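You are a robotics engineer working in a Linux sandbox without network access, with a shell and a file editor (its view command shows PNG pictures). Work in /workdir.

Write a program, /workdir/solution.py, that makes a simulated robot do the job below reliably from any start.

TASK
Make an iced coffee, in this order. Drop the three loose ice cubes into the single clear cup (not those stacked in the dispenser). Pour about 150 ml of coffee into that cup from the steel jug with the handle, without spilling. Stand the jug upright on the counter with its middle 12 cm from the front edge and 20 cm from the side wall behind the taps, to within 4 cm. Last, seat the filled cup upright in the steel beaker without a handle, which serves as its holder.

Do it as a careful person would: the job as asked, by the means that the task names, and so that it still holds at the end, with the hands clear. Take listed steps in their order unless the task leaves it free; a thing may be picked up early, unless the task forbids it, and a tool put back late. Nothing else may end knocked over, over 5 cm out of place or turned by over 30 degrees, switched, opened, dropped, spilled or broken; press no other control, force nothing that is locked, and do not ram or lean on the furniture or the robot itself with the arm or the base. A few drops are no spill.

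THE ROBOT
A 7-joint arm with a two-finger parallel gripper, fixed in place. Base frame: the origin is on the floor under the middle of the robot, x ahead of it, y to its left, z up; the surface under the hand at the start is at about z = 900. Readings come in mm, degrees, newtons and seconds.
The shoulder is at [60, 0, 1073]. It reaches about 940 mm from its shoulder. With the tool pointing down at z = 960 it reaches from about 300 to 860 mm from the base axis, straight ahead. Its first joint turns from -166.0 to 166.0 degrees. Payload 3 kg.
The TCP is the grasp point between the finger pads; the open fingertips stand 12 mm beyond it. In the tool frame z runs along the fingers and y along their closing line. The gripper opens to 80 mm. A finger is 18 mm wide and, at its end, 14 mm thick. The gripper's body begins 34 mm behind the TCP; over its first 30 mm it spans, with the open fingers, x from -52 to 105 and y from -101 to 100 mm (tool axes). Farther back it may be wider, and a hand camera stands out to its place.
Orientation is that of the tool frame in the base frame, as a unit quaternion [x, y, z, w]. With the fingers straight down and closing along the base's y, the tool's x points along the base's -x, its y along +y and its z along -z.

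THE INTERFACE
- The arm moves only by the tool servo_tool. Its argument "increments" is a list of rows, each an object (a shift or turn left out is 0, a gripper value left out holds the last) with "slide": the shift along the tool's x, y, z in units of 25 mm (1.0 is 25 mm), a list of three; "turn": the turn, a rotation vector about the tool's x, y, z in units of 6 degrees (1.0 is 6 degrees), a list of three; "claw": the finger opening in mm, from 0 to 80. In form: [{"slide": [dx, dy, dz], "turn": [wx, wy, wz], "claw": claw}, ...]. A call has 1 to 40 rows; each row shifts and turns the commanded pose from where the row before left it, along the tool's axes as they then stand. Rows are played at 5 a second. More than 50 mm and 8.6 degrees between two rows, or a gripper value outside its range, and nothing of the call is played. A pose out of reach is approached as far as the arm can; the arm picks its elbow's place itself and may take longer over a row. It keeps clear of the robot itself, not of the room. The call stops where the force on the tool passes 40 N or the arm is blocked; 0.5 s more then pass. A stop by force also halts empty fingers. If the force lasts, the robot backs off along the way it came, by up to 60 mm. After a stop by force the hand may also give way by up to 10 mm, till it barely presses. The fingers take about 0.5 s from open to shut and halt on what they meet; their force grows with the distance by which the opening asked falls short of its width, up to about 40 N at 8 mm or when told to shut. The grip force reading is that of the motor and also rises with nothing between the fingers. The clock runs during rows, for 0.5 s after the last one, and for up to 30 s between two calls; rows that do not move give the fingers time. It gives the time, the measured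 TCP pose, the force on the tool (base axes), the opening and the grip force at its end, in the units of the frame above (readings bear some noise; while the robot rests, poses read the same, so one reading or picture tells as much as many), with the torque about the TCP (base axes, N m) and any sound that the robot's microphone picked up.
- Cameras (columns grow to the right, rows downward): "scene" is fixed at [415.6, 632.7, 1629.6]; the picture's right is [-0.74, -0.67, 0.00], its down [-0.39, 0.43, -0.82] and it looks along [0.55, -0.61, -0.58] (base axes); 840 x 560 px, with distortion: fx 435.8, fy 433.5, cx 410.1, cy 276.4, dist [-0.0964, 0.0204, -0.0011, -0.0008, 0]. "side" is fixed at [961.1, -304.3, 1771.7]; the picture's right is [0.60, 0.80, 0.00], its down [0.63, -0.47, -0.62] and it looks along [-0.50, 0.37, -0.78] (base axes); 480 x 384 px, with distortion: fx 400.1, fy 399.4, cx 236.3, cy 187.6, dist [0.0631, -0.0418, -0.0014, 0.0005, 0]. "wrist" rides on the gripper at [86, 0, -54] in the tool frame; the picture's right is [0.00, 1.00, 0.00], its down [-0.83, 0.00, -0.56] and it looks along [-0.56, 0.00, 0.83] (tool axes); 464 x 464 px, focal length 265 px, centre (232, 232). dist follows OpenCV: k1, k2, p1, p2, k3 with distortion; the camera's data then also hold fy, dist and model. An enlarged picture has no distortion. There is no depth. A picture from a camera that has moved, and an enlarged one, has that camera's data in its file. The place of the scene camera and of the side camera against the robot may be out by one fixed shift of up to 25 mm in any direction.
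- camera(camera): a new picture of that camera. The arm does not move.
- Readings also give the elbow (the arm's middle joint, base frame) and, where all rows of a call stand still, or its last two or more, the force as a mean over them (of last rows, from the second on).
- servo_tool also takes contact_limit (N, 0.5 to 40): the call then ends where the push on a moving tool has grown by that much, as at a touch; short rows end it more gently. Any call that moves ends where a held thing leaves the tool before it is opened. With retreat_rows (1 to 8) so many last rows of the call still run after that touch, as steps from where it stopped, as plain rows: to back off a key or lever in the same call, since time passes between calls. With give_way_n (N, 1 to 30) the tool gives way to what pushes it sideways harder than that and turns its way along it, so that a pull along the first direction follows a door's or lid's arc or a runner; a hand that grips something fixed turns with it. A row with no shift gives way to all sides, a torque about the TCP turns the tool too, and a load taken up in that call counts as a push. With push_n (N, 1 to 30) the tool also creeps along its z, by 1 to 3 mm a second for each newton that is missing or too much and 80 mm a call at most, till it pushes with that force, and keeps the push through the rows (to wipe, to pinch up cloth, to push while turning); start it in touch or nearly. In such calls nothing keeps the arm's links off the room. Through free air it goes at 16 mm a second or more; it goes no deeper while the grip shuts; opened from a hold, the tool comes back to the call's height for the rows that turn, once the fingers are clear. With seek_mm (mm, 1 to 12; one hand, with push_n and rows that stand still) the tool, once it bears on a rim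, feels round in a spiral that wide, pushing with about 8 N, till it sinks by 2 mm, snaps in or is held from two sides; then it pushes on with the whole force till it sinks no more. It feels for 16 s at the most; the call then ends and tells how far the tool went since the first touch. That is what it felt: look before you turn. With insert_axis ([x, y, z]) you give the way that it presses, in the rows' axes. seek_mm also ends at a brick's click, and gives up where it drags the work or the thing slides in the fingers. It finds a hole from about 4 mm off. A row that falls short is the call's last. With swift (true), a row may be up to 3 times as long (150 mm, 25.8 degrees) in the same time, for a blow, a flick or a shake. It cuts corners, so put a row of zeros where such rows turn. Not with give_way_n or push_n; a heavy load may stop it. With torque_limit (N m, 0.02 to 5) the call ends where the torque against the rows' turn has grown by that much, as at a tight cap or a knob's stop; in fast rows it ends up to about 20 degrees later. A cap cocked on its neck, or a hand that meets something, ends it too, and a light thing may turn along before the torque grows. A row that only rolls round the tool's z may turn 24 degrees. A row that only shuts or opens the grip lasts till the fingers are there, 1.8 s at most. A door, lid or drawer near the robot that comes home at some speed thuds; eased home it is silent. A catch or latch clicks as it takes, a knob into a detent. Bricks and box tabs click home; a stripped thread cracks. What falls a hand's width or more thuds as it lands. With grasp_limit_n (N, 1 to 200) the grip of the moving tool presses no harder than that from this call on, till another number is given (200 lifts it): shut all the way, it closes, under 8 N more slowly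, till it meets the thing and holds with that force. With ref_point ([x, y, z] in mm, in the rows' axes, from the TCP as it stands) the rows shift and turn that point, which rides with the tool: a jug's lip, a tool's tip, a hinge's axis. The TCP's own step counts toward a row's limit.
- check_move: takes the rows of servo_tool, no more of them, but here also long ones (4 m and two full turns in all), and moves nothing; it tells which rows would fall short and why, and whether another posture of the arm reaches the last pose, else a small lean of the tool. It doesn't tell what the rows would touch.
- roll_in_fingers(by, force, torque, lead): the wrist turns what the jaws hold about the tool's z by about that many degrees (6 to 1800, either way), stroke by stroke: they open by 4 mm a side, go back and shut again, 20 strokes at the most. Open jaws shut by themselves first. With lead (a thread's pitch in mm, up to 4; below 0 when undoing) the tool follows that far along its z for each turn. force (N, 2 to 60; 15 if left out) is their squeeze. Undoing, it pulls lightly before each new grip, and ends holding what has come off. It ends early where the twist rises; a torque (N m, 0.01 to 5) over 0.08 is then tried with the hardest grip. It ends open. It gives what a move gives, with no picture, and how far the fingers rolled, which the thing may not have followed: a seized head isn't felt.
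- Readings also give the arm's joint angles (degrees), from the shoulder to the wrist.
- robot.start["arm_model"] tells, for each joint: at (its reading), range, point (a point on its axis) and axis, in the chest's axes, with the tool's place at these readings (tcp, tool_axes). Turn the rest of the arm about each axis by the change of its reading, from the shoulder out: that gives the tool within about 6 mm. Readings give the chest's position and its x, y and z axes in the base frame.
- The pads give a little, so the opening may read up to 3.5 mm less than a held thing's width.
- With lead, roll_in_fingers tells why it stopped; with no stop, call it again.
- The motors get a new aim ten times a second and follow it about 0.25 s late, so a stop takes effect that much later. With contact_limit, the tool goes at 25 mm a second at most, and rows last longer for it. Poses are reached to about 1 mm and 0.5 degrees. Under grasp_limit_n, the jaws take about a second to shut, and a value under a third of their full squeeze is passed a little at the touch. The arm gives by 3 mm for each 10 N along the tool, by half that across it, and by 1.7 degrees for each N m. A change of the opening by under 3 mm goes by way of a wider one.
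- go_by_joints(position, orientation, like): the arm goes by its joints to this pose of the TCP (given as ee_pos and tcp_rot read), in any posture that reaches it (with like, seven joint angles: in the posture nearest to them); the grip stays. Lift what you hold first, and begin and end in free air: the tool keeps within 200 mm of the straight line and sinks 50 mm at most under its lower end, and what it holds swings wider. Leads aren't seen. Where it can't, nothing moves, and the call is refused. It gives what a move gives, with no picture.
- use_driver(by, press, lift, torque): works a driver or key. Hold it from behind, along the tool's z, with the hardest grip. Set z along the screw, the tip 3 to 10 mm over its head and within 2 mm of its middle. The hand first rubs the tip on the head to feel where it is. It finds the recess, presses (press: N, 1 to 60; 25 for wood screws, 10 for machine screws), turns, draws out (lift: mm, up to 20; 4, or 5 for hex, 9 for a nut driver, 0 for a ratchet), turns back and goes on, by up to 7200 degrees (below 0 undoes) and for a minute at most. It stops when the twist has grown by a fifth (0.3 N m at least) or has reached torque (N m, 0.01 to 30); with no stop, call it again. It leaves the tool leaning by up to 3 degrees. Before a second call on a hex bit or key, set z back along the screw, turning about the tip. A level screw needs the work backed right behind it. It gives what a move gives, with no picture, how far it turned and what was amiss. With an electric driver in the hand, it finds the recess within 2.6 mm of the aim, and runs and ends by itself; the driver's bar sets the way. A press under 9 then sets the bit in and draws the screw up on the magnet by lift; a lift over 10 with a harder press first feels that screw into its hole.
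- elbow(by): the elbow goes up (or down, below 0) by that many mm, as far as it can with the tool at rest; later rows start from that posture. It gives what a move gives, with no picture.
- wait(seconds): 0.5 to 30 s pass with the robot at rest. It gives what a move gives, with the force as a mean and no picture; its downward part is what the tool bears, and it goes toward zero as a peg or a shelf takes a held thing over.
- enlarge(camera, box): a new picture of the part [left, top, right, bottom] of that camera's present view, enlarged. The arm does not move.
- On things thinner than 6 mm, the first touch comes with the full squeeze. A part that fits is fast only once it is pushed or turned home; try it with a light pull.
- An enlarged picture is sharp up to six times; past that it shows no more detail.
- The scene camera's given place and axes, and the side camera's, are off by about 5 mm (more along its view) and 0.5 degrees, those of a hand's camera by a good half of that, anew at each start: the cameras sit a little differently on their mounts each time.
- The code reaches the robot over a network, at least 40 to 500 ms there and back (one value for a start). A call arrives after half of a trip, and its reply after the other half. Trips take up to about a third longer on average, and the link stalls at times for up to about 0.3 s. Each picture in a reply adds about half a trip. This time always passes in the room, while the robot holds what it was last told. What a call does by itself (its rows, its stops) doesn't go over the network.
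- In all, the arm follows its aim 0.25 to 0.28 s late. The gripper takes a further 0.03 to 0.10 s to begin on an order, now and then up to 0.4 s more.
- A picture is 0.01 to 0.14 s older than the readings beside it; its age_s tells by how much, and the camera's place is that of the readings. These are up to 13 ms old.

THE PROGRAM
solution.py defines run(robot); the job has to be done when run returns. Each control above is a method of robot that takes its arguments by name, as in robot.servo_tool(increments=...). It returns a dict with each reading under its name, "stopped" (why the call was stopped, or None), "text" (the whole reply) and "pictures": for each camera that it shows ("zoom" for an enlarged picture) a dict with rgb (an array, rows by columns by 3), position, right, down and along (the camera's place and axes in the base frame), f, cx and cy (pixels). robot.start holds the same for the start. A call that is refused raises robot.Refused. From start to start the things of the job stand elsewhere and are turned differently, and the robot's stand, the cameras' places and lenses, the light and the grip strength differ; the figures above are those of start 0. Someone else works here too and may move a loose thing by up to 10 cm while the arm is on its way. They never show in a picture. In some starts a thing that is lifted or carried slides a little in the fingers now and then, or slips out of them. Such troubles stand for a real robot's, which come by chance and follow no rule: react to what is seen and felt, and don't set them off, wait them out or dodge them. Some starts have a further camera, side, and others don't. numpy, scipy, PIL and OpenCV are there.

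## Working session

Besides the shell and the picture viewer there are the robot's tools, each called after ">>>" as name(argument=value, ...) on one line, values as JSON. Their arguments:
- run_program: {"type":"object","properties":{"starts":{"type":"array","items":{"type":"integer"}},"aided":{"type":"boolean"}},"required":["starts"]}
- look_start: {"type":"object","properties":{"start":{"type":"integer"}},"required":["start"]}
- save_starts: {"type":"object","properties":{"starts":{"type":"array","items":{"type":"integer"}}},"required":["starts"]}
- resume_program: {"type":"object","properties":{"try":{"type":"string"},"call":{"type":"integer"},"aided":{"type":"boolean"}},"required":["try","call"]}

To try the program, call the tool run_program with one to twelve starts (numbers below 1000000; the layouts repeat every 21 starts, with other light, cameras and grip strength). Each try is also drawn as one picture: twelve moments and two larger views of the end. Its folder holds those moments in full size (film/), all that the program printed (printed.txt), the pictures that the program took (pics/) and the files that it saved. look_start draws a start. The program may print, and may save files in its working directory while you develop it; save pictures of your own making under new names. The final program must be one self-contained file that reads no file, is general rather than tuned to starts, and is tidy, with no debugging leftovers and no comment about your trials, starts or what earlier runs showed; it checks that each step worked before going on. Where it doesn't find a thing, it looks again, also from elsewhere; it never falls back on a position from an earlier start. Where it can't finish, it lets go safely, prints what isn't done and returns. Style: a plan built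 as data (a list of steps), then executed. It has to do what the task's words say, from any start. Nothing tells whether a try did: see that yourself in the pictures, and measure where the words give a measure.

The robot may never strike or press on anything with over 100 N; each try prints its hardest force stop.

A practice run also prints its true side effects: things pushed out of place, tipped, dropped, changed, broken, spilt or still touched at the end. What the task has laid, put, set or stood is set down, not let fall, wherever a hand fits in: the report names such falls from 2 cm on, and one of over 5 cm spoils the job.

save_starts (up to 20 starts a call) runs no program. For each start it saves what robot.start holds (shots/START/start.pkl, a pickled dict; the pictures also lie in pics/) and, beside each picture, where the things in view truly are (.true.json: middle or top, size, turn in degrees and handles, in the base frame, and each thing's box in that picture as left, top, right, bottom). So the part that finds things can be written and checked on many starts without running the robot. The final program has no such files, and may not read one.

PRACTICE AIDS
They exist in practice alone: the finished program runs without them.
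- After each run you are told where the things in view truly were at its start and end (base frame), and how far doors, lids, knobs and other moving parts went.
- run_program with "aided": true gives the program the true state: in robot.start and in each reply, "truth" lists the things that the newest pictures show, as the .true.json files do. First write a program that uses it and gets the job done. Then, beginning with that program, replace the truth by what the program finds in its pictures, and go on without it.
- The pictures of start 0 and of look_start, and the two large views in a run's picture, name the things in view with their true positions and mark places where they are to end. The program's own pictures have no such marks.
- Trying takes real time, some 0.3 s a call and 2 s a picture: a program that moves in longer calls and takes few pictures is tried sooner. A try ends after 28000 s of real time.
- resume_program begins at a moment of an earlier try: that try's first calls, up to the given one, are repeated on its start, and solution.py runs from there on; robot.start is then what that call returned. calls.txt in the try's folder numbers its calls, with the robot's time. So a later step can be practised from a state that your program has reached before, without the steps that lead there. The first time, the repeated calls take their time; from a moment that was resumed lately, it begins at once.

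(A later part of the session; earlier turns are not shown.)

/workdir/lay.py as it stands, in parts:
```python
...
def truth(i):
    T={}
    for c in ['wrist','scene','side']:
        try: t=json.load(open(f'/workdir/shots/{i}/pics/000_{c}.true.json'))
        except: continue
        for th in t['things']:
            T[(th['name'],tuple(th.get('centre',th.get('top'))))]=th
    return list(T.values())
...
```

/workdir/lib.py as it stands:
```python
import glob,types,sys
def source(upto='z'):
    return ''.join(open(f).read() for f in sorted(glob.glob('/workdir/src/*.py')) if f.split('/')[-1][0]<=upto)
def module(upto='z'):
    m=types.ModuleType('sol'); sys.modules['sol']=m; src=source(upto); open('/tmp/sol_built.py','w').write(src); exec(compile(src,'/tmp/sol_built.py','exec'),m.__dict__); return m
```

View /workdir/v/a.png

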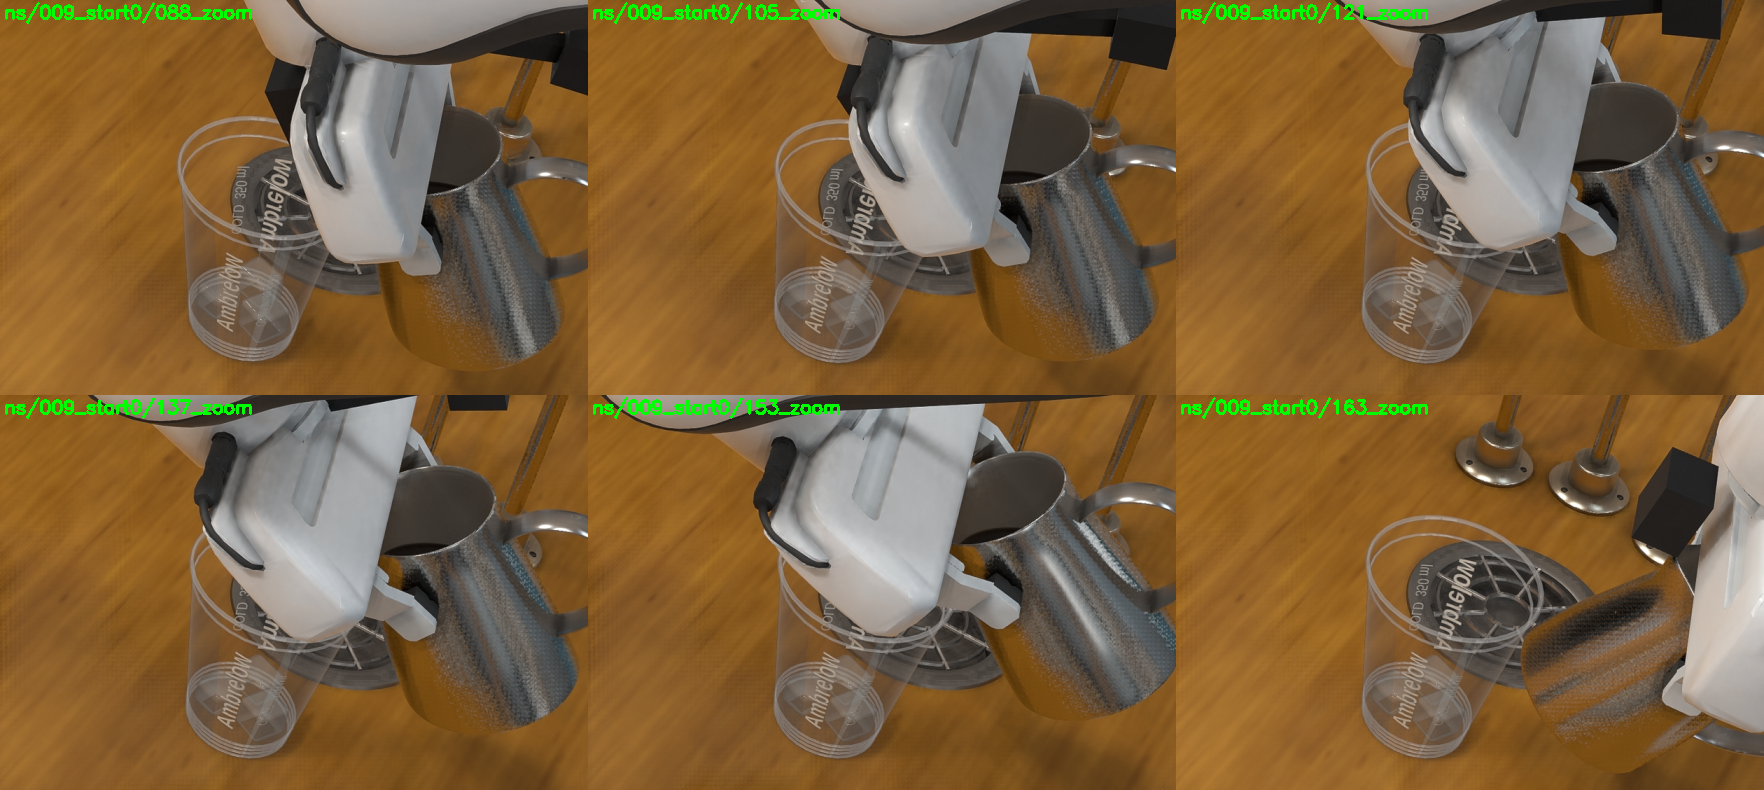

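```bash
cd /workdir; ls; wc -l src/*.py xlib.py lib.py geo.py lay.py; cat src/a_geometry.py
```

```text
__pycache__
geo.py
kin0.py
lay.py
lib.py
mont.py
nulllog.pkl
pics
runs
shots
solution.py
src
start0
t1.py
t2.py
t3.py
t4.py
t5.py
t6.py
t7.py
tab.py
v
xlib.py
  113 src/a_geometry.py
  104 src/b_arm.py
  136 src/c_world.py
   57 xlib.py
    5 lib.py
   47 geo.py
   22 lay.py
  484 total
"""Make an iced coffee: ice into the cup, coffee onto it, the jug to its place, the cup into its holder.

Lengths are in mm and angles in degrees. A pose is a 4 x 4 matrix; most functions take stacks of them.
The counter's frame has its origin on the worktop where the front edge meets the side wall, x toward
the back, y along the front edge and z up.
"""
import itertools
from dataclasses import dataclass, field

import cv2
import numpy as np
from scipy import ndimage
from scipy.optimize import least_squares, minimize
from scipy.sparse.csgraph import dijkstra
from scipy.spatial.distance import cdist
from scipy.spatial.transform import Rotation


class Trouble(Exception):
    """A step cannot be finished as it was begun."""


# ---------------------------------------------------------------- poses

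def shift(x=0.0, y=0.0, z=0.0):
    x, y, z = np.broadcast_arrays(x, y, z)
    pose = np.tile(np.eye(4), x.shape + (1, 1))
    pose[..., :3, 3] = np.stack([x, y, z], -1)
    return pose


def at(point):
    return shift(*np.moveaxis(np.asarray(point, float), -1, 0))


def turn(axis, angle):
    angle = np.radians(angle)
    i, j = {"x": (1, 2), "y": (2, 0), "z": (0, 1)}[axis]
    pose = np.tile(np.eye(4), np.shape(angle) + (1, 1))
    pose[..., i, i] = pose[..., j, j] = np.cos(angle)
    pose[..., j, i] = np.sin(angle)
    pose[..., i, j] = -np.sin(angle)
    return pose


def inverse(pose):
    return np.linalg.inv(pose)


def place(pose):
    return pose[..., :3, 3]


def apply(pose, points):
    """The points (..., n, 3), given in the pose's frame, in the frame above it."""
    return np.asarray(points) @ np.swapaxes(pose[..., :3, :3], -1, -2) + pose[..., None, :3, 3]


def length(vector):
    return np.linalg.norm(vector, axis=-1)


def heading(pose):
    return np.degrees(np.arctan2(pose[..., 1, 0], pose[..., 0, 0]))


def tilt(pose):
    return np.degrees(np.arccos(np.clip(pose[..., 2, 2], -1, 1)))


def wrap(angle, period=360):
    return (angle + period / 2) % period - period / 2


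def turn_between(a, b):
    """The rotation vector (radians, outer axes) that turns pose a into pose b."""
    change = b[..., :3, :3] @ np.swapaxes(a[..., :3, :3], -1, -2)
    return Rotation.from_matrix(change.reshape(-1, 3, 3)).as_rotvec().reshape(change.shape[:-1])


def turned(vector):
    vector = np.asarray(vector, float)
    pose = np.tile(np.eye(4), vector.shape[:-1] + (1, 1))
    pose[..., :3, :3] = Rotation.from_rotvec(vector.reshape(-1, 3)).as_matrix().reshape(vector.shape + (3,))
    return pose


def gap_between(a, b):
    """How far two poses are apart, in mm and in degrees."""
    return length(place(a) - place(b)), np.degrees(length(turn_between(a, b)))


def line(a, b, count):
    """Poses on the straight way from a to b, without a; the new axis comes before the matrices."""
    a, b = np.broadcast_arrays(a, b)
    share = np.arange(1, count + 1)[:, None] / count
    poses = turned(turn_between(a, b)[..., None, :] * share) @ a[..., None, :, :]
    poses[..., :3, 3] = place(a)[..., None, :] + (place(b) - place(a))[..., None, :] * share
    return poses


def grid(*values):
    """All combinations of the values, one flat array for each argument."""
    return np.array(list(itertools.product(*values)), float).T


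def ring(radius, height, count):
    angle = np.arange(count) * 2 * np.pi / count
    return np.stack([radius * np.cos(angle), radius * np.sin(angle), np.full(count, float(height))], -1)


DOWN = turn("y", 180)
```

```bash
cd /workdir; cat src/b_arm.py src/c_world.py
```

```text
# ---------------------------------------------------------------- the arm

# Each joint: link length, twist and offset (modified Denavit-Hartenberg), its angle at reading 0, its sense.
JOINTS = [(0, 0, 0, 0, 1), (0, -90, 0, 0, 1), (0, 90, 316, 0, 1), (82.5, 90, 0, 0, -1),
          (-82.5, -90, 384, 0, 1), (0, 90, 0, 180, -1), (88, 90, 0, 45, 1)]
FLANGE_TO_TOOL = shift(z=207) @ turn("z", 135)
STRAIGHT_ELBOW = 31

# Balls (x, y, z, radius) that cover the links, by joint number, and the hand, in the tool's frame.
LINK_BALLS = {
    2: [(0, 0, -110, 62), (0, 0, -60, 56), (82, 20, 0, 58), (82, 60, 0, 56)],
    3: [(0, 0, 20, 58), (0, 0, 60, 56), (-82, 60, 0, 58), (-82, 100, 0, 60)],
    4: [(0, 0, -230, 60), (0, 35, -185, 54), (0, 75, -140, 40), (0, 85, -100, 38), (0, 88, -62, 40),
        (0, 50, 0, 58), (0, 82, 0, 56)],
    5: [(0, 0, 8, 56), (45, 12, 0, 52), (88, 38, 0, 52), (88, -5, 0, 49), (88, -40, 0, 47)],
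    6: [(0, 0, 78, 48)],
}
HAND_BALLS = np.array(
    [(0, y, -53, 20) for y in np.linspace(-85, 85, 13)] + [(0, y, -79, 28) for y in np.linspace(-77, 77, 8)]
    + [(0, s * y, -116, r) for s in (-1, 1) for y, r in ((58, 30), (84, 22))]
    + [(-40, y, z, 17) for y in (-8, 8) for z in (-56, -80)]
    + [(97, 0, -70, 27), (72, 0, -82, 12), (50, 0, -92, 13)])
FINGER_TIP = 12
CAMERA_IN_TOOL = shift(86, 0, -54) @ turn("y", -34.26) @ turn("z", 90)


def finger_balls(opening):
    return np.array([(0, s * (opening / 2 + y), z, r) for s in (-1, 1)
                     for y, z, r in ((7, 3, 9), (7, -8, 10), (16, -24, 12))])


class Arm:
    """Kinematics for stacks of joint angles."""

    def __init__(self, start):
        model = start["arm_model"]
        self.shoulder = np.add(start["chest position"], model["point"][0])
        self.low, self.high = np.array(model["range"], float).T
        self.low[3] = STRAIGHT_ELBOW
        self.links = [turn("x", twist) @ shift(reach, 0, offset) for reach, twist, offset, _, _ in JOINTS]
        self.links[0] = at(self.shoulder)
        self.zero, self.sense = np.array(JOINTS)[:, 3:].T

    def frames(self, joints):
        """The poses of the seven links and of the tool."""
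        turns = turn("z", self.zero + self.sense * joints)
        frames = [np.eye(4)]
        for k, link in enumerate(self.links):
            frames.append(frames[-1] @ link @ turns[..., k, :, :])
        return frames[1:] + [frames[-1] @ FLANGE_TO_TOOL]

    def tool(self, joints):
        return self.frames(joints)[-1]

    def solve(self, joints, goal, rounds=3):
        """Move the joints by as little as it takes to reach the goal; tell where that worked."""
        for count in range(rounds + 1):
            *links, tool = self.frames(joints)
            error = np.concatenate([(place(goal) - place(tool)) / 400, turn_between(tool, goal)], -1)
            if count == rounds:
                return joints, length(error) < 0.004
            axes = np.stack([link[..., :3, 2] for link in links], -2) * self.sense[:, None]
            levers = place(tool)[..., None, :] - np.stack([place(link) for link in links], -2)
            jacobian = np.concatenate([np.cross(axes, levers) / 400, axes], -1)
            square = np.swapaxes(jacobian, -1, -2) @ jacobian + 2e-4 * np.eye(6)
            step = np.degrees(jacobian @ np.linalg.solve(square, error[..., None]))[..., 0]
            step /= np.maximum(1, np.abs(step).max(-1, keepdims=True) / 25)
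            joints = np.clip(joints + step, self.low, self.high)

    def postures(self, goals, swings=(-50, -25, 0, 25, 50)):
        """Postures for each goal, with the elbow swung to several sides: (index of the goal, joints)."""
        index, swing = grid(range(len(goals)), swings)
        index = index.astype(int)
        goals = goals[index]
        away = place(goals) - 200 * goals[:, :3, 2] - self.shoulder
        joints = np.tile([0.0, -15, 0, 115, 0, 75, 0], (len(goals), 1))
        joints[:, 0] = np.degrees(np.arctan2(away[:, 1], away[:, 0])) + swing
        joints[:, 2] = -swing
        roll = heading(inverse(self.tool(joints)) @ goals)
        middle = (self.low[6] + self.high[6]) / 2
        joints[:, 6] = np.clip(middle + wrap(roll - middle), self.low[6] + 10, self.high[6] - 10)
        joints, reached = self.solve(joints, goals, 14)
        return index[reached], joints[reached]

    def follow(self, joints, paths):
        """The joints along each path (n, steps, 4, 4), and which paths the arm can follow smoothly."""
        joints = np.broadcast_to(joints, (len(paths), 7))
        trail = np.repeat(joints[:, None], paths.shape[1] + 1, 1)
        alive = np.arange(len(paths))
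        for k in range(paths.shape[1]):
            if len(alive):
                moved, reached = self.solve(trail[alive, k], paths[alive, k])
                smooth = np.abs(moved - trail[alive, k]).max(-1) < 30
                trail[alive, k + 1] = moved
                alive = alive[reached & smooth]
        return trail[:, 1:], np.isin(np.arange(len(paths)), alive)

    def strain(self, joints):
        """0 for an easy posture, about 1 for each joint at its end."""
        room = np.minimum(joints - self.low, self.high - joints)
        easy = np.array([20, 15, 20, 8, 20, 12, 20])
        return (np.clip(1 - room / easy, 0, 1) ** 2).sum(-1) + (joints[..., 2] / 150) ** 2


# ---------------------------------------------------------------- the workplace

COUNTER_HEIGHT = 900
JUG_GOAL = (120, 200)

# The fixed furniture in the counter's frame. Boxes: x, y and z ranges.
BOXES = [
    ((0, 1400), (-50, 0), (0, 1100)),           # side wall
    ((-440, -80), (-300, -140), (-900, 640)),   # order kiosk
    ((-400, -260), (-140, -40), (20, 100)),     # its shelf
    ((42, 56), (572, 1190), (0, 204)),          # frame of the pick-up hatches
    ((42, 74), (592, 1170), (0, 174)),          # its door guides
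    ((70, 304), (606, 1136), (0, 19)),          # pick-up trays
    ((88, 192), (614, 1128), (0, 46)),          # their dishes
    ((-100, 1400), (-50, 2200), (1000, 1200)),  # roof
]
MACHINE = shift(685, 385) @ turn("z", -20)
MACHINE_BOXES = [((0, 550), (-222, 222), (0, 90)), ((125, 550), (-222, 222), (0, 300)),
                 ((34, 550), (-230, 230), (283, 560))]
TAPS = [((274, 208), (316, 329)), ((334, 195), (334, 329)), ((394, 208), (351, 329))]  # foot, mouth
TAP_STEM, TAP_MOUTH, TAP_TUBE, TAP_FOOT = 270, 252, 7, 25
DRAIN, DRAIN_RADIUS = (333, 332), 57
# The robot's own column and the mast on its stand, in the base frame: middle, radius, top.
STAND = [((60, 0), 85, 1130), ((-160, 175), 35, 1700)]

# The loose things, in a frame at the middle of their foot. The jug's x points to its spout.
CUBE_SIDE, CUBE_HEIGHT = 20.5, 19
CUP_HEIGHT, CUP_RIM, CUP_FOOT, CUP_TAPER = 118, 44.3, 28.5, 6.6
BEAKER_HEIGHT, BEAKER_RADIUS, BEAKER_BORE = 88, 43.5, 37
JUG_HEIGHT, JUG_RIM, JUG_FOOT, JUG_LIP, JUG_MIDDLE = 110, 34, 43, 42.5, -19
# Upright cylinders (x, radius, bottom, top) that cover them as they stand ...
CYLINDERS = {
    "cube": [(0, 14, 0, 20)],
    "cup": [(0, 36, 0, 60), (0, 41, 60, 105), (0, 45, 105, 119)],
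    "beaker": [(0, 44, 0, 89)],
    "jug": [(0, 43, 0, 60), (0, 38, 60, 111), (28, 15, 90, 111), (-50, 12, 30, 100), (-70, 12, 42, 92)],
}
# ... and balls that cover them as they are carried.
LOAD_BALLS = {
    "cube": np.array([(0, 0, 10, 12)]),
    "cup": np.array([(*p, r) for a, z, r in ((17, 12, 13), (20, 38, 15), (23, 68, 15), (31, 104, 14))
                     for p in ring(a, z, 8)]),
    "jug": np.array([(*p, r) for a, z, r in ((31, 11, 13), (27, 36, 15), (22, 66, 16), (23, 98, 13))
                     for p in ring(a, z, 10)]
                    + [(35, 0, 103, 9), (-52, 0, 91, 10), (-68, 0, 82, 11), (-72, 0, 62, 11), (-58, 0, 44, 11)]),
}


@dataclass(eq=False)
class Thing:
    kind: str
    pose: np.ndarray


def outside(*excess):
    """The signed distance to a solid, from the amounts by which a point passes its bounds."""
    return np.sqrt(sum(np.maximum(e, 0) ** 2 for e in excess)) + np.minimum(np.maximum.reduce(excess), 0)


def box_distance(coordinates, ranges):
    return outside(*[np.abs(c - (a + b) / 2) - (b - a) / 2 for c, (a, b) in zip(coordinates, ranges)])


def cylinder_distance(coordinates, middle, radius, bottom, top):
    x, y, z = coordinates
    across = np.sqrt((x - float(middle[0])) ** 2 + (y - float(middle[1])) ** 2)
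    return outside(across - radius, np.abs(z - (bottom + top) / 2) - (top - bottom) / 2)


def tap_distance(coordinates, foot, mouth):
    x, y, z = coordinates
    arch = float(length(np.subtract(mouth, foot))) / 2
    ex, ey = (mouth[0] - foot[0]) / arch / 2, (mouth[1] - foot[1]) / arch / 2
    along = (x - foot[0]) * ex + (y - foot[1]) * ey - arch
    aside = (x - foot[0]) * ey - (y - foot[1]) * ex
    above = np.sqrt(along ** 2 + (z - TAP_STEM) ** 2) - arch
    below = np.minimum(np.abs(along + arch), np.sqrt((along - arch) ** 2 + np.maximum(TAP_MOUTH - z, 0) ** 2))
    tube = np.sqrt(np.where(z > TAP_STEM, above, below) ** 2 + aside ** 2) - TAP_TUBE
    return np.minimum.reduce([tube, cylinder_distance(coordinates, foot, TAP_FOOT, 0, 10),
                              cylinder_distance(coordinates, foot, 13, 0, 28)])


def coordinates_in(pose, points):
    return np.ascontiguousarray(apply(inverse(pose), points.reshape(-1, 3)).T, np.float32)


@dataclass
class World:
    """Where the counter and the loose things are, in the base frame."""
    counter: np.ndarray
    things: list = field(default_factory=list)

    def one(self, kind):
        return next((thing for thing in self.things if thing.kind == kind), None)

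    def standing(self, x, y, angle=0.0):
        """The pose of something that stands at this place of the counter."""
        return self.counter @ shift(x, y) @ turn("z", angle)

    def on_counter(self, points):
        return apply(inverse(self.counter), np.reshape(points, (-1, 3))).reshape(np.shape(points))

    def distance(self, points, without=(), worktop=True):
        """How far the points are from the furniture and from the loose things, but for those named."""
        here, machine = coordinates_in(self.counter, points), coordinates_in(self.counter @ MACHINE, points)
        parts = [box_distance(here, box) for box in BOXES] + [box_distance(machine, box) for box in MACHINE_BOXES]
        parts += [tap_distance(here, *tap) for tap in TAPS]
        if worktop:
            parts.append(outside(-here[0], here[2]))
        for thing in self.things:
            if thing not in without:
                for x, *size in CYLINDERS[thing.kind]:
                    parts.append(cylinder_distance(here, self.on_counter(place(thing.pose @ shift(x))), *size))
        return np.minimum.reduce(parts).reshape(points.shape[:-1])

    def clearance(self, poses, balls, without=(), worktop=True):
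        """The least room round balls that ride with the poses."""
        flat = poses.reshape(-1, 4, 4)
        room = [(self.distance(apply(flat[k:k + 600], balls[:, :3]), without, worktop) - balls[:, 3]).min(-1)
                for k in range(0, len(flat), 600)]
        return np.concatenate(room + [[]]).reshape(poses.shape[:-2])

    def arm_clearance(self, arm, joints):
        """The least room round the links, and between the moving parts and the robot's stand."""
        frames = arm.frames(joints)
        room = np.full(joints.shape[:-1], np.inf)
        for k, balls in [*LINK_BALLS.items(), (7, HAND_BALLS)]:
            balls = np.array(balls, float)
            if k < 7:
                room = np.minimum(room, self.clearance(frames[k], balls))
            points = np.moveaxis(apply(frames[k], balls[:, :3]), -1, 0)
            for middle, radius, top in STAND[k < 5:]:
                room = np.minimum(room, (cylinder_distance(points, middle, radius, 0, top) - balls[:, 3]).min(-1))
        return room
```

```bash
cd /workdir; cat xlib.py lib.py geo.py lay.py solution.py
```

```text
import numpy as np, time, pickle
from scipy.spatial.transform import Rotation as Rot, Slerp
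CAM_P=np.array([86,0,-54.]); CAM_A=np.array([-0.5629,0,0.8264])
def unit(v): v=np.asarray(v,float); return v/np.linalg.norm(v)
def Rz(a): return Rot.from_euler('z',a,degrees=True).as_matrix()
def Ry(a): return Rot.from_euler('y',a,degrees=True).as_matrix()
def Rx(a): return Rot.from_euler('x',a,degrees=True).as_matrix()
DOWN=np.diag([-1.,1,-1])
def proj(p,P):
    d=np.asarray(P,float)-p['position']; z=d@p['along']
    return np.stack([p['cx']+p['f']*(d@p['right'])/z,p['cy']+p.get('fy',p['f'])*(d@p['down'])/z],-1)
class X:
    def __init__(s,robot):
        s.r=robot; s.last=robot.start; s.sync(); s.log=[]
    def sync(s):
        s.p=np.array(s.last['ee_pos'],float); s.R=Rot.from_quat(s.last['tcp_rot']).as_matrix()
    def rows(s,poses,step=30,turn=6,claw=None):
        rows=[]; p,R=s.p,s.R
        for p1,R1 in poses:
            p1=np.asarray(p1,float); rv=Rot.from_matrix(R.T@R1).as_rotvec()
            n=int(max(1,np.ceil(np.linalg.norm(p1-p)/step),np.ceil(np.degrees(np.linalg.norm(rv))/turn)))
            d=(p1-p)/n
            for k in range(n):
                row={'slide':list(R.T@d/25),'turn':list(np.degrees(rv)/n/6)}
                if claw is not None: row['claw']=claw
                rows.append(row); R=R@Rot.from_rotvec(rv/n).as_matrix()
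            p=p1
        return rows,p,R
    def go(s,p,R=None,step=30,turn=6,claw=None,quiet=False,**kw):
        return s.path([(p,s.R if R is None else R)],step,turn,claw,quiet,**kw)
    def path(s,poses,step=30,turn=6,claw=None,quiet=False,**kw):
        rows,p,R=s.rows(poses,step,turn,claw)
        for k in range(0,len(rows),40):
            t=time.time(); s.last=s.r.servo_tool(increments=rows[k:k+40],**kw)
            if s.last['stopped']: break
        s.sync()
        if not quiet: print('go',np.round(p,1),'got',s.last['ee_pos'],'ang err',round(np.degrees(Rot.from_matrix(R.T@s.R).magnitude()),2),'t',s.last['time'],'F',s.last['wrist_force'],'T',s.last['torque'],'op',s.last['opening'],s.last['grip_force'],'q',s.last['joint angles'],'stop',s.last['stopped'],list(s.last.get('pictures',{})))
        return s.last
    def claw(s,w,**kw):
        s.last=s.r.servo_tool(increments=[{'claw':w}],**kw); s.sync(); print('claw',w,s.last['opening'],s.last['grip_force'],s.last['wrist_force'],s.last['torque'],s.last['stopped']); return s.last
    def campose(s,target,dist,az,el):
        a=Rz(az)@np.array([np.cos(np.radians(el)),0,-np.sin(np.radians(el))])
        R=Rz(az)@Ry(el-55.74)@DOWN
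        return np.asarray(target)-a*dist-R@CAM_P,R
    def zoom(s,P,half,cam='wrist'):
        pic=s.r.camera(camera=cam)['pictures'][cam] if cam not in s.last.get('pictures',{}) else s.last['pictures'][cam]
        c=proj(pic,P); h=half*pic['f']/np.linalg.norm(np.asarray(P)-pic['position'])
        H,W=pic['rgb'].shape[:2]
        box=[int(max(0,c[0]-h)),int(max(0,c[1]-h)),int(min(W,c[0]+h)),int(min(H,c[1]+h))]
        z=s.r.enlarge(camera=cam,box=box); q=z['pictures']['zoom']
        print('zoom',box,q['rgb'].shape,q['f'],q['cx'],q['cy'],q['along'],pic['along'])
        return q
def extra(r): return [l for l in r['text'].split('\n') if l.split(':')[0] not in ('time','ee_pos','tcp_rot','wrist_force','torque','opening','grip_force','joint angles','elbow','chest position','chest axes',"joints allow a turn about the tool's z of")]
def show(robot,names,r=None):
    r=r or robot.check_move(increments=[{}])
    for t in r['truth']:
        if any(n in t['name'] for n in names): print('   ',{k:v for k,v in t.items() if k not in('box','size','handles')})
import glob,types,sys
def source(upto='z'):
    return ''.join(open(f).read() for f in sorted(glob.glob('/workdir/src/*.py')) if f.split('/')[-1][0]<=upto)
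def module(upto='z'):
    m=types.ModuleType('sol'); sys.modules['sol']=m; src=source(upto); open('/tmp/sol_built.py','w').write(src); exec(compile(src,'/tmp/sol_built.py','exec'),m.__dict__); return m
import json,pickle,numpy as np,cv2
from lay import truth,frame
def proj(p,P):
    P=np.asarray(P,float); d=P-np.asarray(p['position'])
    z=d@np.asarray(p['along']); zz=np.where(z>1,z,np.nan)
    x=d@np.asarray(p['right'])/zz; y=d@np.asarray(p['down'])/zz
    if p.get('dist') is not None:
        k1,k2,p1,p2,k3=p['dist']; r2=x*x+y*y
        r2=np.where(r2<2.0,r2,np.nan)
        g=1+r2*(k1+r2*(k2+r2*k3))
        x,y=x*g+2*p1*x*y+p2*(r2+2*x*x),y*g+p1*(r2+2*y*y)+2*p2*x*y
    return np.stack([p['cx']+p['f']*x,p['cy']+p.get('fy',p['f'])*y],-1)
def ray(p,uv):
    uv=np.asarray(uv,float).reshape(-1,2)
    K=np.array([[p['f'],0,p['cx']],[0,p.get('fy',p['f']),p['cy']],[0,0,1]])
    d=np.asarray(p['dist'],float) if p.get('dist') is not None else None
    xy=cv2.undistortPoints(uv.reshape(-1,1,2),K,d).reshape(-1,2)
    r=xy[:,:1]*np.asarray(p['right'])+xy[:,1:]*np.asarray(p['down'])+np.asarray(p['along'])
    return r/np.linalg.norm(r,axis=1,keepdims=True)
def tocounter(p,o,a):
    R=np.array([[np.cos(a),-np.sin(a),0],[np.sin(a),np.cos(a),0],[0,0,1]])
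    q=dict(p); q['position']=R.T@(np.asarray(p['position'])-np.array([o[0],o[1],900]))
    for k in ('right','down','along'): q[k]=R.T@np.asarray(p[k])
    return q
def load(i):
    s=pickle.load(open(f'/workdir/shots/{i}/start.pkl','rb')); T=truth(i); o,a,R=frame(T)
    return s,T,o,a,{c:tocounter(p,o,a) for c,p in s['pictures'].items()}
def warp(p,P):
    uv=proj(p,P).astype(np.float32); h,w=p['rgb'].shape[:2]
    ok=(uv[...,0]>=0)&(uv[...,0]<=w-1)&(uv[...,1]>=0)&(uv[...,1]<=h-1)
    uv=np.nan_to_num(uv,nan=-1)
    return cv2.remap(p['rgb'],uv[...,0],uv[...,1],cv2.INTER_LINEAR),ok
def loadpic(f):
    p=json.load(open(f.replace('.png','.json'))); p['rgb']=cv2.imread(f)[...,::-1].copy()
    for k in ('position','right','down','along'): p[k]=np.array(p[k],float)
    return p
def planeview(p,o,ex,ey,xr,yr,s=4,grid=10,lab=2):
    xs=np.arange(xr[0],xr[1],1/s); ys=np.arange(yr[1],yr[0],-1/s)
    X,Y=np.meshgrid(xs,ys); P=np.asarray(o,float)+X[...,None]*np.asarray(ex,float)+Y[...,None]*np.asarray(ey,float)
    im,ok=warp(p,P); im=im[...,::-1].copy(); g=im.copy()
    for x in range(int(np.ceil(xr[0]/grid))*grid,int(xr[1]),grid):
        c=int((x-xr[0])*s); cv2.line(g,(c,0),(c,9999),(0,255,0),1)
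        if x%(lab*grid)==0: cv2.putText(im,str(x),(c+1,im.shape[0]-4),0,.4,(255,255,0)); cv2.putText(g,str(x),(c+1,im.shape[0]-4),0,.4,(255,255,0))
    for y in range(int(np.ceil(yr[0]/grid))*grid,int(yr[1]),grid):
        c=int((yr[1]-y)*s); cv2.line(g,(0,c),(9999,c),(0,255,0),1)
        if y%(lab*grid)==0: cv2.putText(im,str(y),(1,c-1),0,.4,(255,255,0)); cv2.putText(g,str(y),(1,c-1),0,.4,(255,255,0))
    return cv2.addWeighted(im,.7,g,.3,0)
import json,pickle,glob,numpy as np
def truth(i):
    T={}
    for c in ['wrist','scene','side']:
        try: t=json.load(open(f'/workdir/shots/{i}/pics/000_{c}.true.json'))
        except: continue
        for th in t['things']:
            T[(th['name'],tuple(th.get('centre',th.get('top'))))]=th
    return list(T.values())
def frame(things):
    c=[t for t in things if t['name']=='right counter corner'][0]
    a=np.radians(c['yaw']+90); R=np.array([[np.cos(a),-np.sin(a)],[np.sin(a),np.cos(a)]])
    o=np.array(c['top'][:2])-R@np.array([160,310])
    return o,a,R
if __name__=='__main__':
  for i in range(21):
    s=pickle.load(open(f'shots/{i}/start.pkl','rb'))
    T=truth(i); o,a,R=frame(T)
    f=lambda p:tuple(int(round(x)) for x in R.T@(np.array(p[:2])-o))
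    g=lambda n:[t for t in T if t['name']==n]
    j=g('steel milk jug')[0]
    print(i,'yaw',round(np.degrees(a)),'base',f([0,0]),'tcp',f(s['ee_pos']),'ice',[f(t['centre']) for t in g('ice cube')],'cup',f(g('plastic cup')[0]['centre']),round(np.hypot(*g('plastic cup')[0]['centre'][:2])),'bk',f(g('steel beaker')[0]['centre']),round(np.hypot(*g('steel beaker')[0]['centre'][:2])),'jug',f(j['centre']),round((j['yaw']-np.degrees(a)+180)%360-180), 'cam',f(s['pictures']['scene']['position']))
import sys; sys.path.insert(0,'/workdir')
from xlib import *
import lib; S=lib.module()
def run(robot):
    x=X(robot); robot.camera(camera='scene')
    arm=S.Arm(pickle.load(open('/workdir/shots/0/start.pkl','rb')))
    cup=S.Thing('cup',S.shift(588,3,900)); w=S.World(S.shift(250,-440,900),[cup,S.Thing('beaker',S.shift(757,245,900))])
    def go(T,**k):
        x.path([(t[:3,3],t[:3,:3]) for t in T.reshape(-1,4,4)],**k)
        if x.last['stopped']: raise SystemExit(x.last['stopped'])
    J=S.shift(393,-18.7,900)@S.turn('z',-38); G=S.shift(z=86)@S.turn('y',-10)@S.DOWN
    go(S.shift(z=120)@J@G,claw=80,quiet=True); go(S.shift(z=55)@J@G,quiet=True)
    print('tare',robot.wait(seconds=4)['mean force'])
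    go(J@G,step=10,contact_limit=6); x.claw(0,grasp_limit_n=200)
    go(S.shift(z=150)@J@G,step=10); r=robot.wait(seconds=4); print(r['mean force'],r['torque'])
    def pp(az,th,h,back): return cup.pose@S.turn('z',az)@S.shift(-back,0,118+h)@S.turn('y',th)@S.shift(-42.5,0,-110)
    best=[]
    for az in range(-180,180,15):
        K=[S.shift(z=150)@J,S.shift(z=0)@pp(az,0,140,70),pp(az,0,45,70),pp(az,30,30,35),pp(az,40,20,22),pp(az,76,18,20)]
        P=np.concatenate([S.line(a,b,12) for a,b in zip(K[:-1],K[1:])])
        Q,ok=arm.follow(np.array(r['joint angles']),(P@G)[None])
        if ok[0]:
            c=(w.arm_clearance(arm,Q[0]).min(),w.clearance(P@G,S.HAND_BALLS,[cup]).min(),w.clearance(P,S.LOAD_BALLS['jug'],[cup]).min()); print(az,np.round(c),arm.strain(Q[0]).max().round(2)); best.append((min(c),az,P))
    _,az,P=max(best,key=lambda b:b[0]); print('az',az)
    go(P[:24]@G,step=15,turn=4); r=robot.wait(seconds=4); print(r['mean force']); show(robot,['jug'])
    go(P[24:48]@G,step=8,turn=2); C=np.array([588,3,1018.])
    for th in range(42,78,2):
        go(pp(az,th,18,20)@G,step=8,turn=1,quiet=True); r0=robot.wait(seconds=1); r=robot.wait(seconds=3); print(th,r0['mean force'][2],r['mean force'],r['torque'],extra(r)[1:],r['opening'],[(t['tilt'],{k:v for k,v in t.items() if k not in ('name','centre','size','yaw','tilt','foot_top_z','handles','box')}) for t in r['truth'] if 'jug' in t['name'] or 'cup' in t['name']])
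        if th%8==2: x.zoom(C,110,'scene')
        if r['mean force'][2]>-2.7: break
    go(pp(az,30,30,35)@G,step=8,turn=3); go(pp(az,0,45,70)@G,step=10,turn=3); r=robot.wait(seconds=4); print(r['mean force']); show(robot,['jug','cup','ice']); x.zoom(C,110,'scene')
```

```bash
cd /workdir; python3 -c "
from lay import *
for i in (0,1):
  for t in truth(i):
    if 'jug' in t['name'] or 'cup' in t['name'] or 'beaker' in t['name']: print({k:v for k,v in t.items() if k!='box'})
"; ls -t v | head -30; ls runs; ls runs/009*/pics | head -40
```

```text
{'name': 'plastic cup', 'centre': [589.0, 3.0, 959.0], 'size': [89.0, 87.0, 118.0], 'yaw': 107.0, 'tilt': 0, 'foot_top_z': [900.0, 1018.0]}
{'name': 'steel milk jug', 'centre': [378.0, -7.0, 955.0], 'size': [125.0, 86.0, 110.0], 'yaw': 142.0, 'tilt': 0, 'foot_top_z': [900.0, 1010.0], 'handles': [[330.0, 31.0, 970.0]]}
{'name': 'steel beaker', 'centre': [757.0, 245.0, 944.0], 'size': [87.0, 87.0, 88.0], 'yaw': 81.0, 'tilt': 0, 'foot_top_z': [900.0, 988.0]}
{'name': 'plastic cup', 'centre': [852.0, 19.0, 959.0], 'size': [89.0, 87.0, 118.0], 'yaw': 178.0, 'tilt': 0, 'foot_top_z': [900.0, 1018.0]}
{'name': 'steel milk jug', 'centre': [426.0, 53.0, 955.0], 'size': [125.0, 86.0, 110.0], 'yaw': -77.0, 'tilt': 0, 'foot_top_z': [900.0, 1010.0], 'handles': [[440.0, -6.0, 970.0]]}
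{'name': 'steel beaker', 'centre': [758.0, 141.0, 944.0], 'size': [87.0, 87.0, 88.0], 'yaw': -137.0, 'tilt': 0, 'foot_top_z': [900.0, 988.0]}
a.png
top.png
top_raw.png
b.png
003_start7
004_start0
005_start0
006_start0
007_start0
008_start0
009_start0
068_scene.json
068_scene.png
087_scene.json
087_scene.png
088_zoom.json
088_zoom.png
104_scene.json
104_scene.png
105_zoom.json
105_zoom.png
120_scene.json
120_scene.png
121_zoom.json
121_zoom.png
136_scene.json
136_scene.png
137_zoom.json
137_zoom.png
152_scene.json
152_scene.png
153_zoom.json
153_zoom.png
162_scene.json
162_scene.png
163_zoom.json
163_zoom.png
```

```bash
cd /workdir; ls runs/00[3-7]*/pics | tr '\n' ' ' | head -c 3000; echo; cat runs/004*/printed.txt | head -c 1500; cat mont.py
```

```text
runs/003_start7/pics: 000_scene.json 000_scene.png 000_side.json 000_side.png 000_wrist.json 000_wrist.png  runs/004_start0/pics: 000_scene.json 000_scene.png 000_side.json 000_side.png 000_wrist.json 000_wrist.png 002_wrist.json 002_wrist.png 003_zoom.json 003_zoom.png 005_wrist.json 005_wrist.png 006_zoom.json 006_zoom.png 009_wrist.json 009_wrist.png 010_zoom.json 010_zoom.png 013_wrist.json 013_wrist.png 014_zoom.json 014_zoom.png 018_wrist.json 018_wrist.png 019_zoom.json 019_zoom.png 023_wrist.json 023_wrist.png 024_zoom.json 024_zoom.png 025_scene.json 025_scene.png 026_zoom.json 026_zoom.png 027_side.json 027_side.png 028_zoom.json 028_zoom.png 029_side.json 029_side.png 030_zoom.json 030_zoom.png 031_scene.json 031_scene.png 032_zoom.json 032_zoom.png  runs/005_start0/pics: 000_scene.json 000_scene.png 000_side.json 000_side.png 000_wrist.json 000_wrist.png 002_wrist.json 002_wrist.png 004_wrist.json 004_wrist.png 007_wrist.json 007_wrist.png 009_wrist.json 009_wrist.png 011_wrist.json 011_wrist.png 014_wrist.json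 014_wrist.png 016_wrist.json 016_wrist.png 019_wrist.json 019_wrist.png 021_wrist.json 021_wrist.png 024_wrist.json 024_wrist.png 026_wrist.json 026_wrist.png 029_wrist.json 029_wrist.png 031_wrist.json 031_wrist.png 045_scene.json 045_scene.png 046_zoom.json 046_zoom.png 047_side.json 047_side.png 048_zoom.json 048_zoom.png 050_scene.json 050_scene.png 051_zoom.json 051_zoom.png 052_side.json 052_side.png 053_zoom.json 053_zoom.png 055_scene.json 055_scene.png 056_zoom.json 056_zoom.png 058_scene.json 058_scene.png 059_zoom.json 059_zoom.png 061_scene.json 061_scene.png 062_zoom.json 062_zoom.png  runs/006_start0/pics: 000_scene.json 000_scene.png 000_side.json 000_side.png 000_wrist.json 000_wrist.png  runs/007_start0/pics: 000_scene.json 000_scene.png 000_side.json 000_side.png 000_wrist.json 000_wrist.png 003_wrist.json 003_wrist.png 008_wrist.json 008_wrist.png 011_wrist.json 011_wrist.png 017_wrist.json 017_wrist.png 018_wrist.json 018_wrist.png 019_zoom.json 019_zoom.png 020_scene.json 020_scene.png 025_wrist.json 025_wrist.png 030_wrist.json 030_wrist.png 033_wrist.json 033_wrist.png 039_wrist.json 039_wrist.png 040_wrist.json 040_wrist.png 041_zoom.json 041_zoom.png 042_scene.json 042_scene.png 047_wrist.json 047_wrist.png 052_wrist.json 052_wrist.png 055_wrist.json 055_wrist.png 061_wrist.json 061_wrist.png 062_wrist.json 062_wrist.png 063_zoom.json 063_zoom.png 064_scene.json 064_scene.png 
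[{'name': 'ice cube', 'centre': [441.0, -262.0, 909.0], 'size': [21.0, 21.0, 19.0], 'yaw': 87.0, 'tilt': 0, 'foot_top_z': [900.0, 919.0]}, {'name': 'plastic cup', 'centre': [589.0, 3.0, 959.0], 'size': [89.0, 87.0, 118.0], 'yaw': 107.0, 'tilt': 0, 'foot_top_z': [900.0, 1018.0]}, {'name': 'ice cube', 'centre': [469.0, -312.0, 909.0], 'size': [22.0, 20.0, 19.0], 'yaw': 47.0, 'tilt': 0, 'foot_top_z': [900.0, 919.0]}, {'name': 'ice cube', 'centre': [427.0, -156.0, 909.0], 'size': [21.0, 19.0, 19.0], 'yaw': -98.0, 'tilt': 0, 'foot_top_z': [900.0, 919.0]}, {'name': 'steel milk jug', 'centre': [378.0, -7.0, 955.0], 'size': [125.0, 86.0, 110.0], 'yaw': 142.0, 'tilt': 0, 'foot_top_z': [900.0, 1010.0], 'handles': [[330.0, 31.0, 970.0]]}, {'name': 'right counter corner', 'top': [410.0, -130.0, 900.0], 'size': [440.0, 160.0], 'yaw': -90.0}, {'name': 'steel beaker', 'centre': [757.0, 245.0, 944.0], 'size': [87.0, 87.0, 88.0], 'yaw': 81.0, 'tilt': 0, 'foot_top_z': [900.0, 988.0]}]
go [ 414.5   -7.  1192.6] got [414.4, -6.4, 1191.4] ang err 0.23 t 2.0 F [1.0, -0.2, 0.0] T [0.01, 0.02, -0.01] op 79.9 0.1 q [-12.7, -14.7, 10.5, 114.6, 0.9, 113.0, -3.1] stop None []
time: 2.0
ee_pos: [414.4, -6.4, 1191.4]
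tcp_rot: [0.001, 0.959, -0.001, -0.285]
wrist_force: [1.0, -0.2, 0.0]
torque: [0.01, 0.02, -0.01]
opening: 79.9
grip_force: 0.1
joint angles: [-12.7, -14.7, 10.5, 114.6, 0.9, 113.0, -3.1]
elbow: [63.4, 16.1, 1397.6]
joints allow a turn about the tool's z of: [130.0, -210.0]
chest position: [0import sys,cv2,numpy as np
def montage(ims,cols,out=None,labels=None):
    h=max(i.shape[0] for i in ims); w=max(i.shape[1] for i in ims)
    rows=(len(ims)+cols-1)//cols
    M=np.zeros((rows*h,cols*w,3),np.uint8)
    for k,i in enumerate(ims):
        if i.ndim==2: i=cv2.cvtColor(i,cv2.COLOR_GRAY2BGR)
        r,c=divmod(k,cols); M[r*h:r*h+i.shape[0],c*w:c*w+i.shape[1]]=i
        if labels: cv2.putText(M,str(labels[k]),(c*w+4,r*h+18),0,0.6,(0,255,0),2)
    if out: cv2.imwrite(out,M)
    return M
if __name__=='__main__':
    out=sys.argv[1]; cols=int(sys.argv[2]); sc=float(sys.argv[3]); fs=sys.argv[4:]
    ims=[cv2.resize(cv2.imread(f),None,fx=sc,fy=sc,interpolation=cv2.INTER_AREA if sc<1 else cv2.INTER_CUBIC) for f in fs]
    montage(ims,cols,out,[f.replace('shots/','').replace('/pics','').replace('.png','')[-22:] for f in fs])
```

View /workdir/start0/pics/000_scene.png

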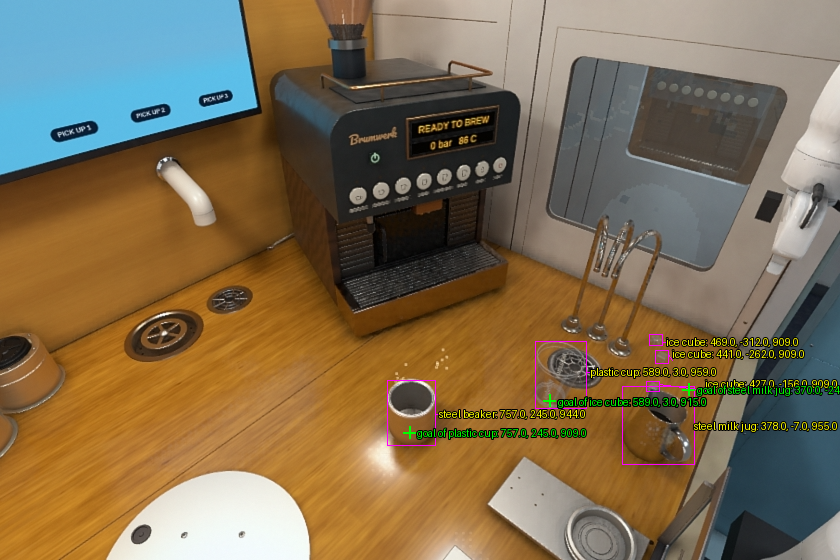

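```bash
cd /workdir; python3 mont.py v/a.png 3 1 runs/004*/pics/003_zoom.png runs/004*/pics/006_zoom.png runs/004*/pics/010_zoom.png runs/005*/pics/01[1469]_wrist.png | head
```

```text
(no output)
```

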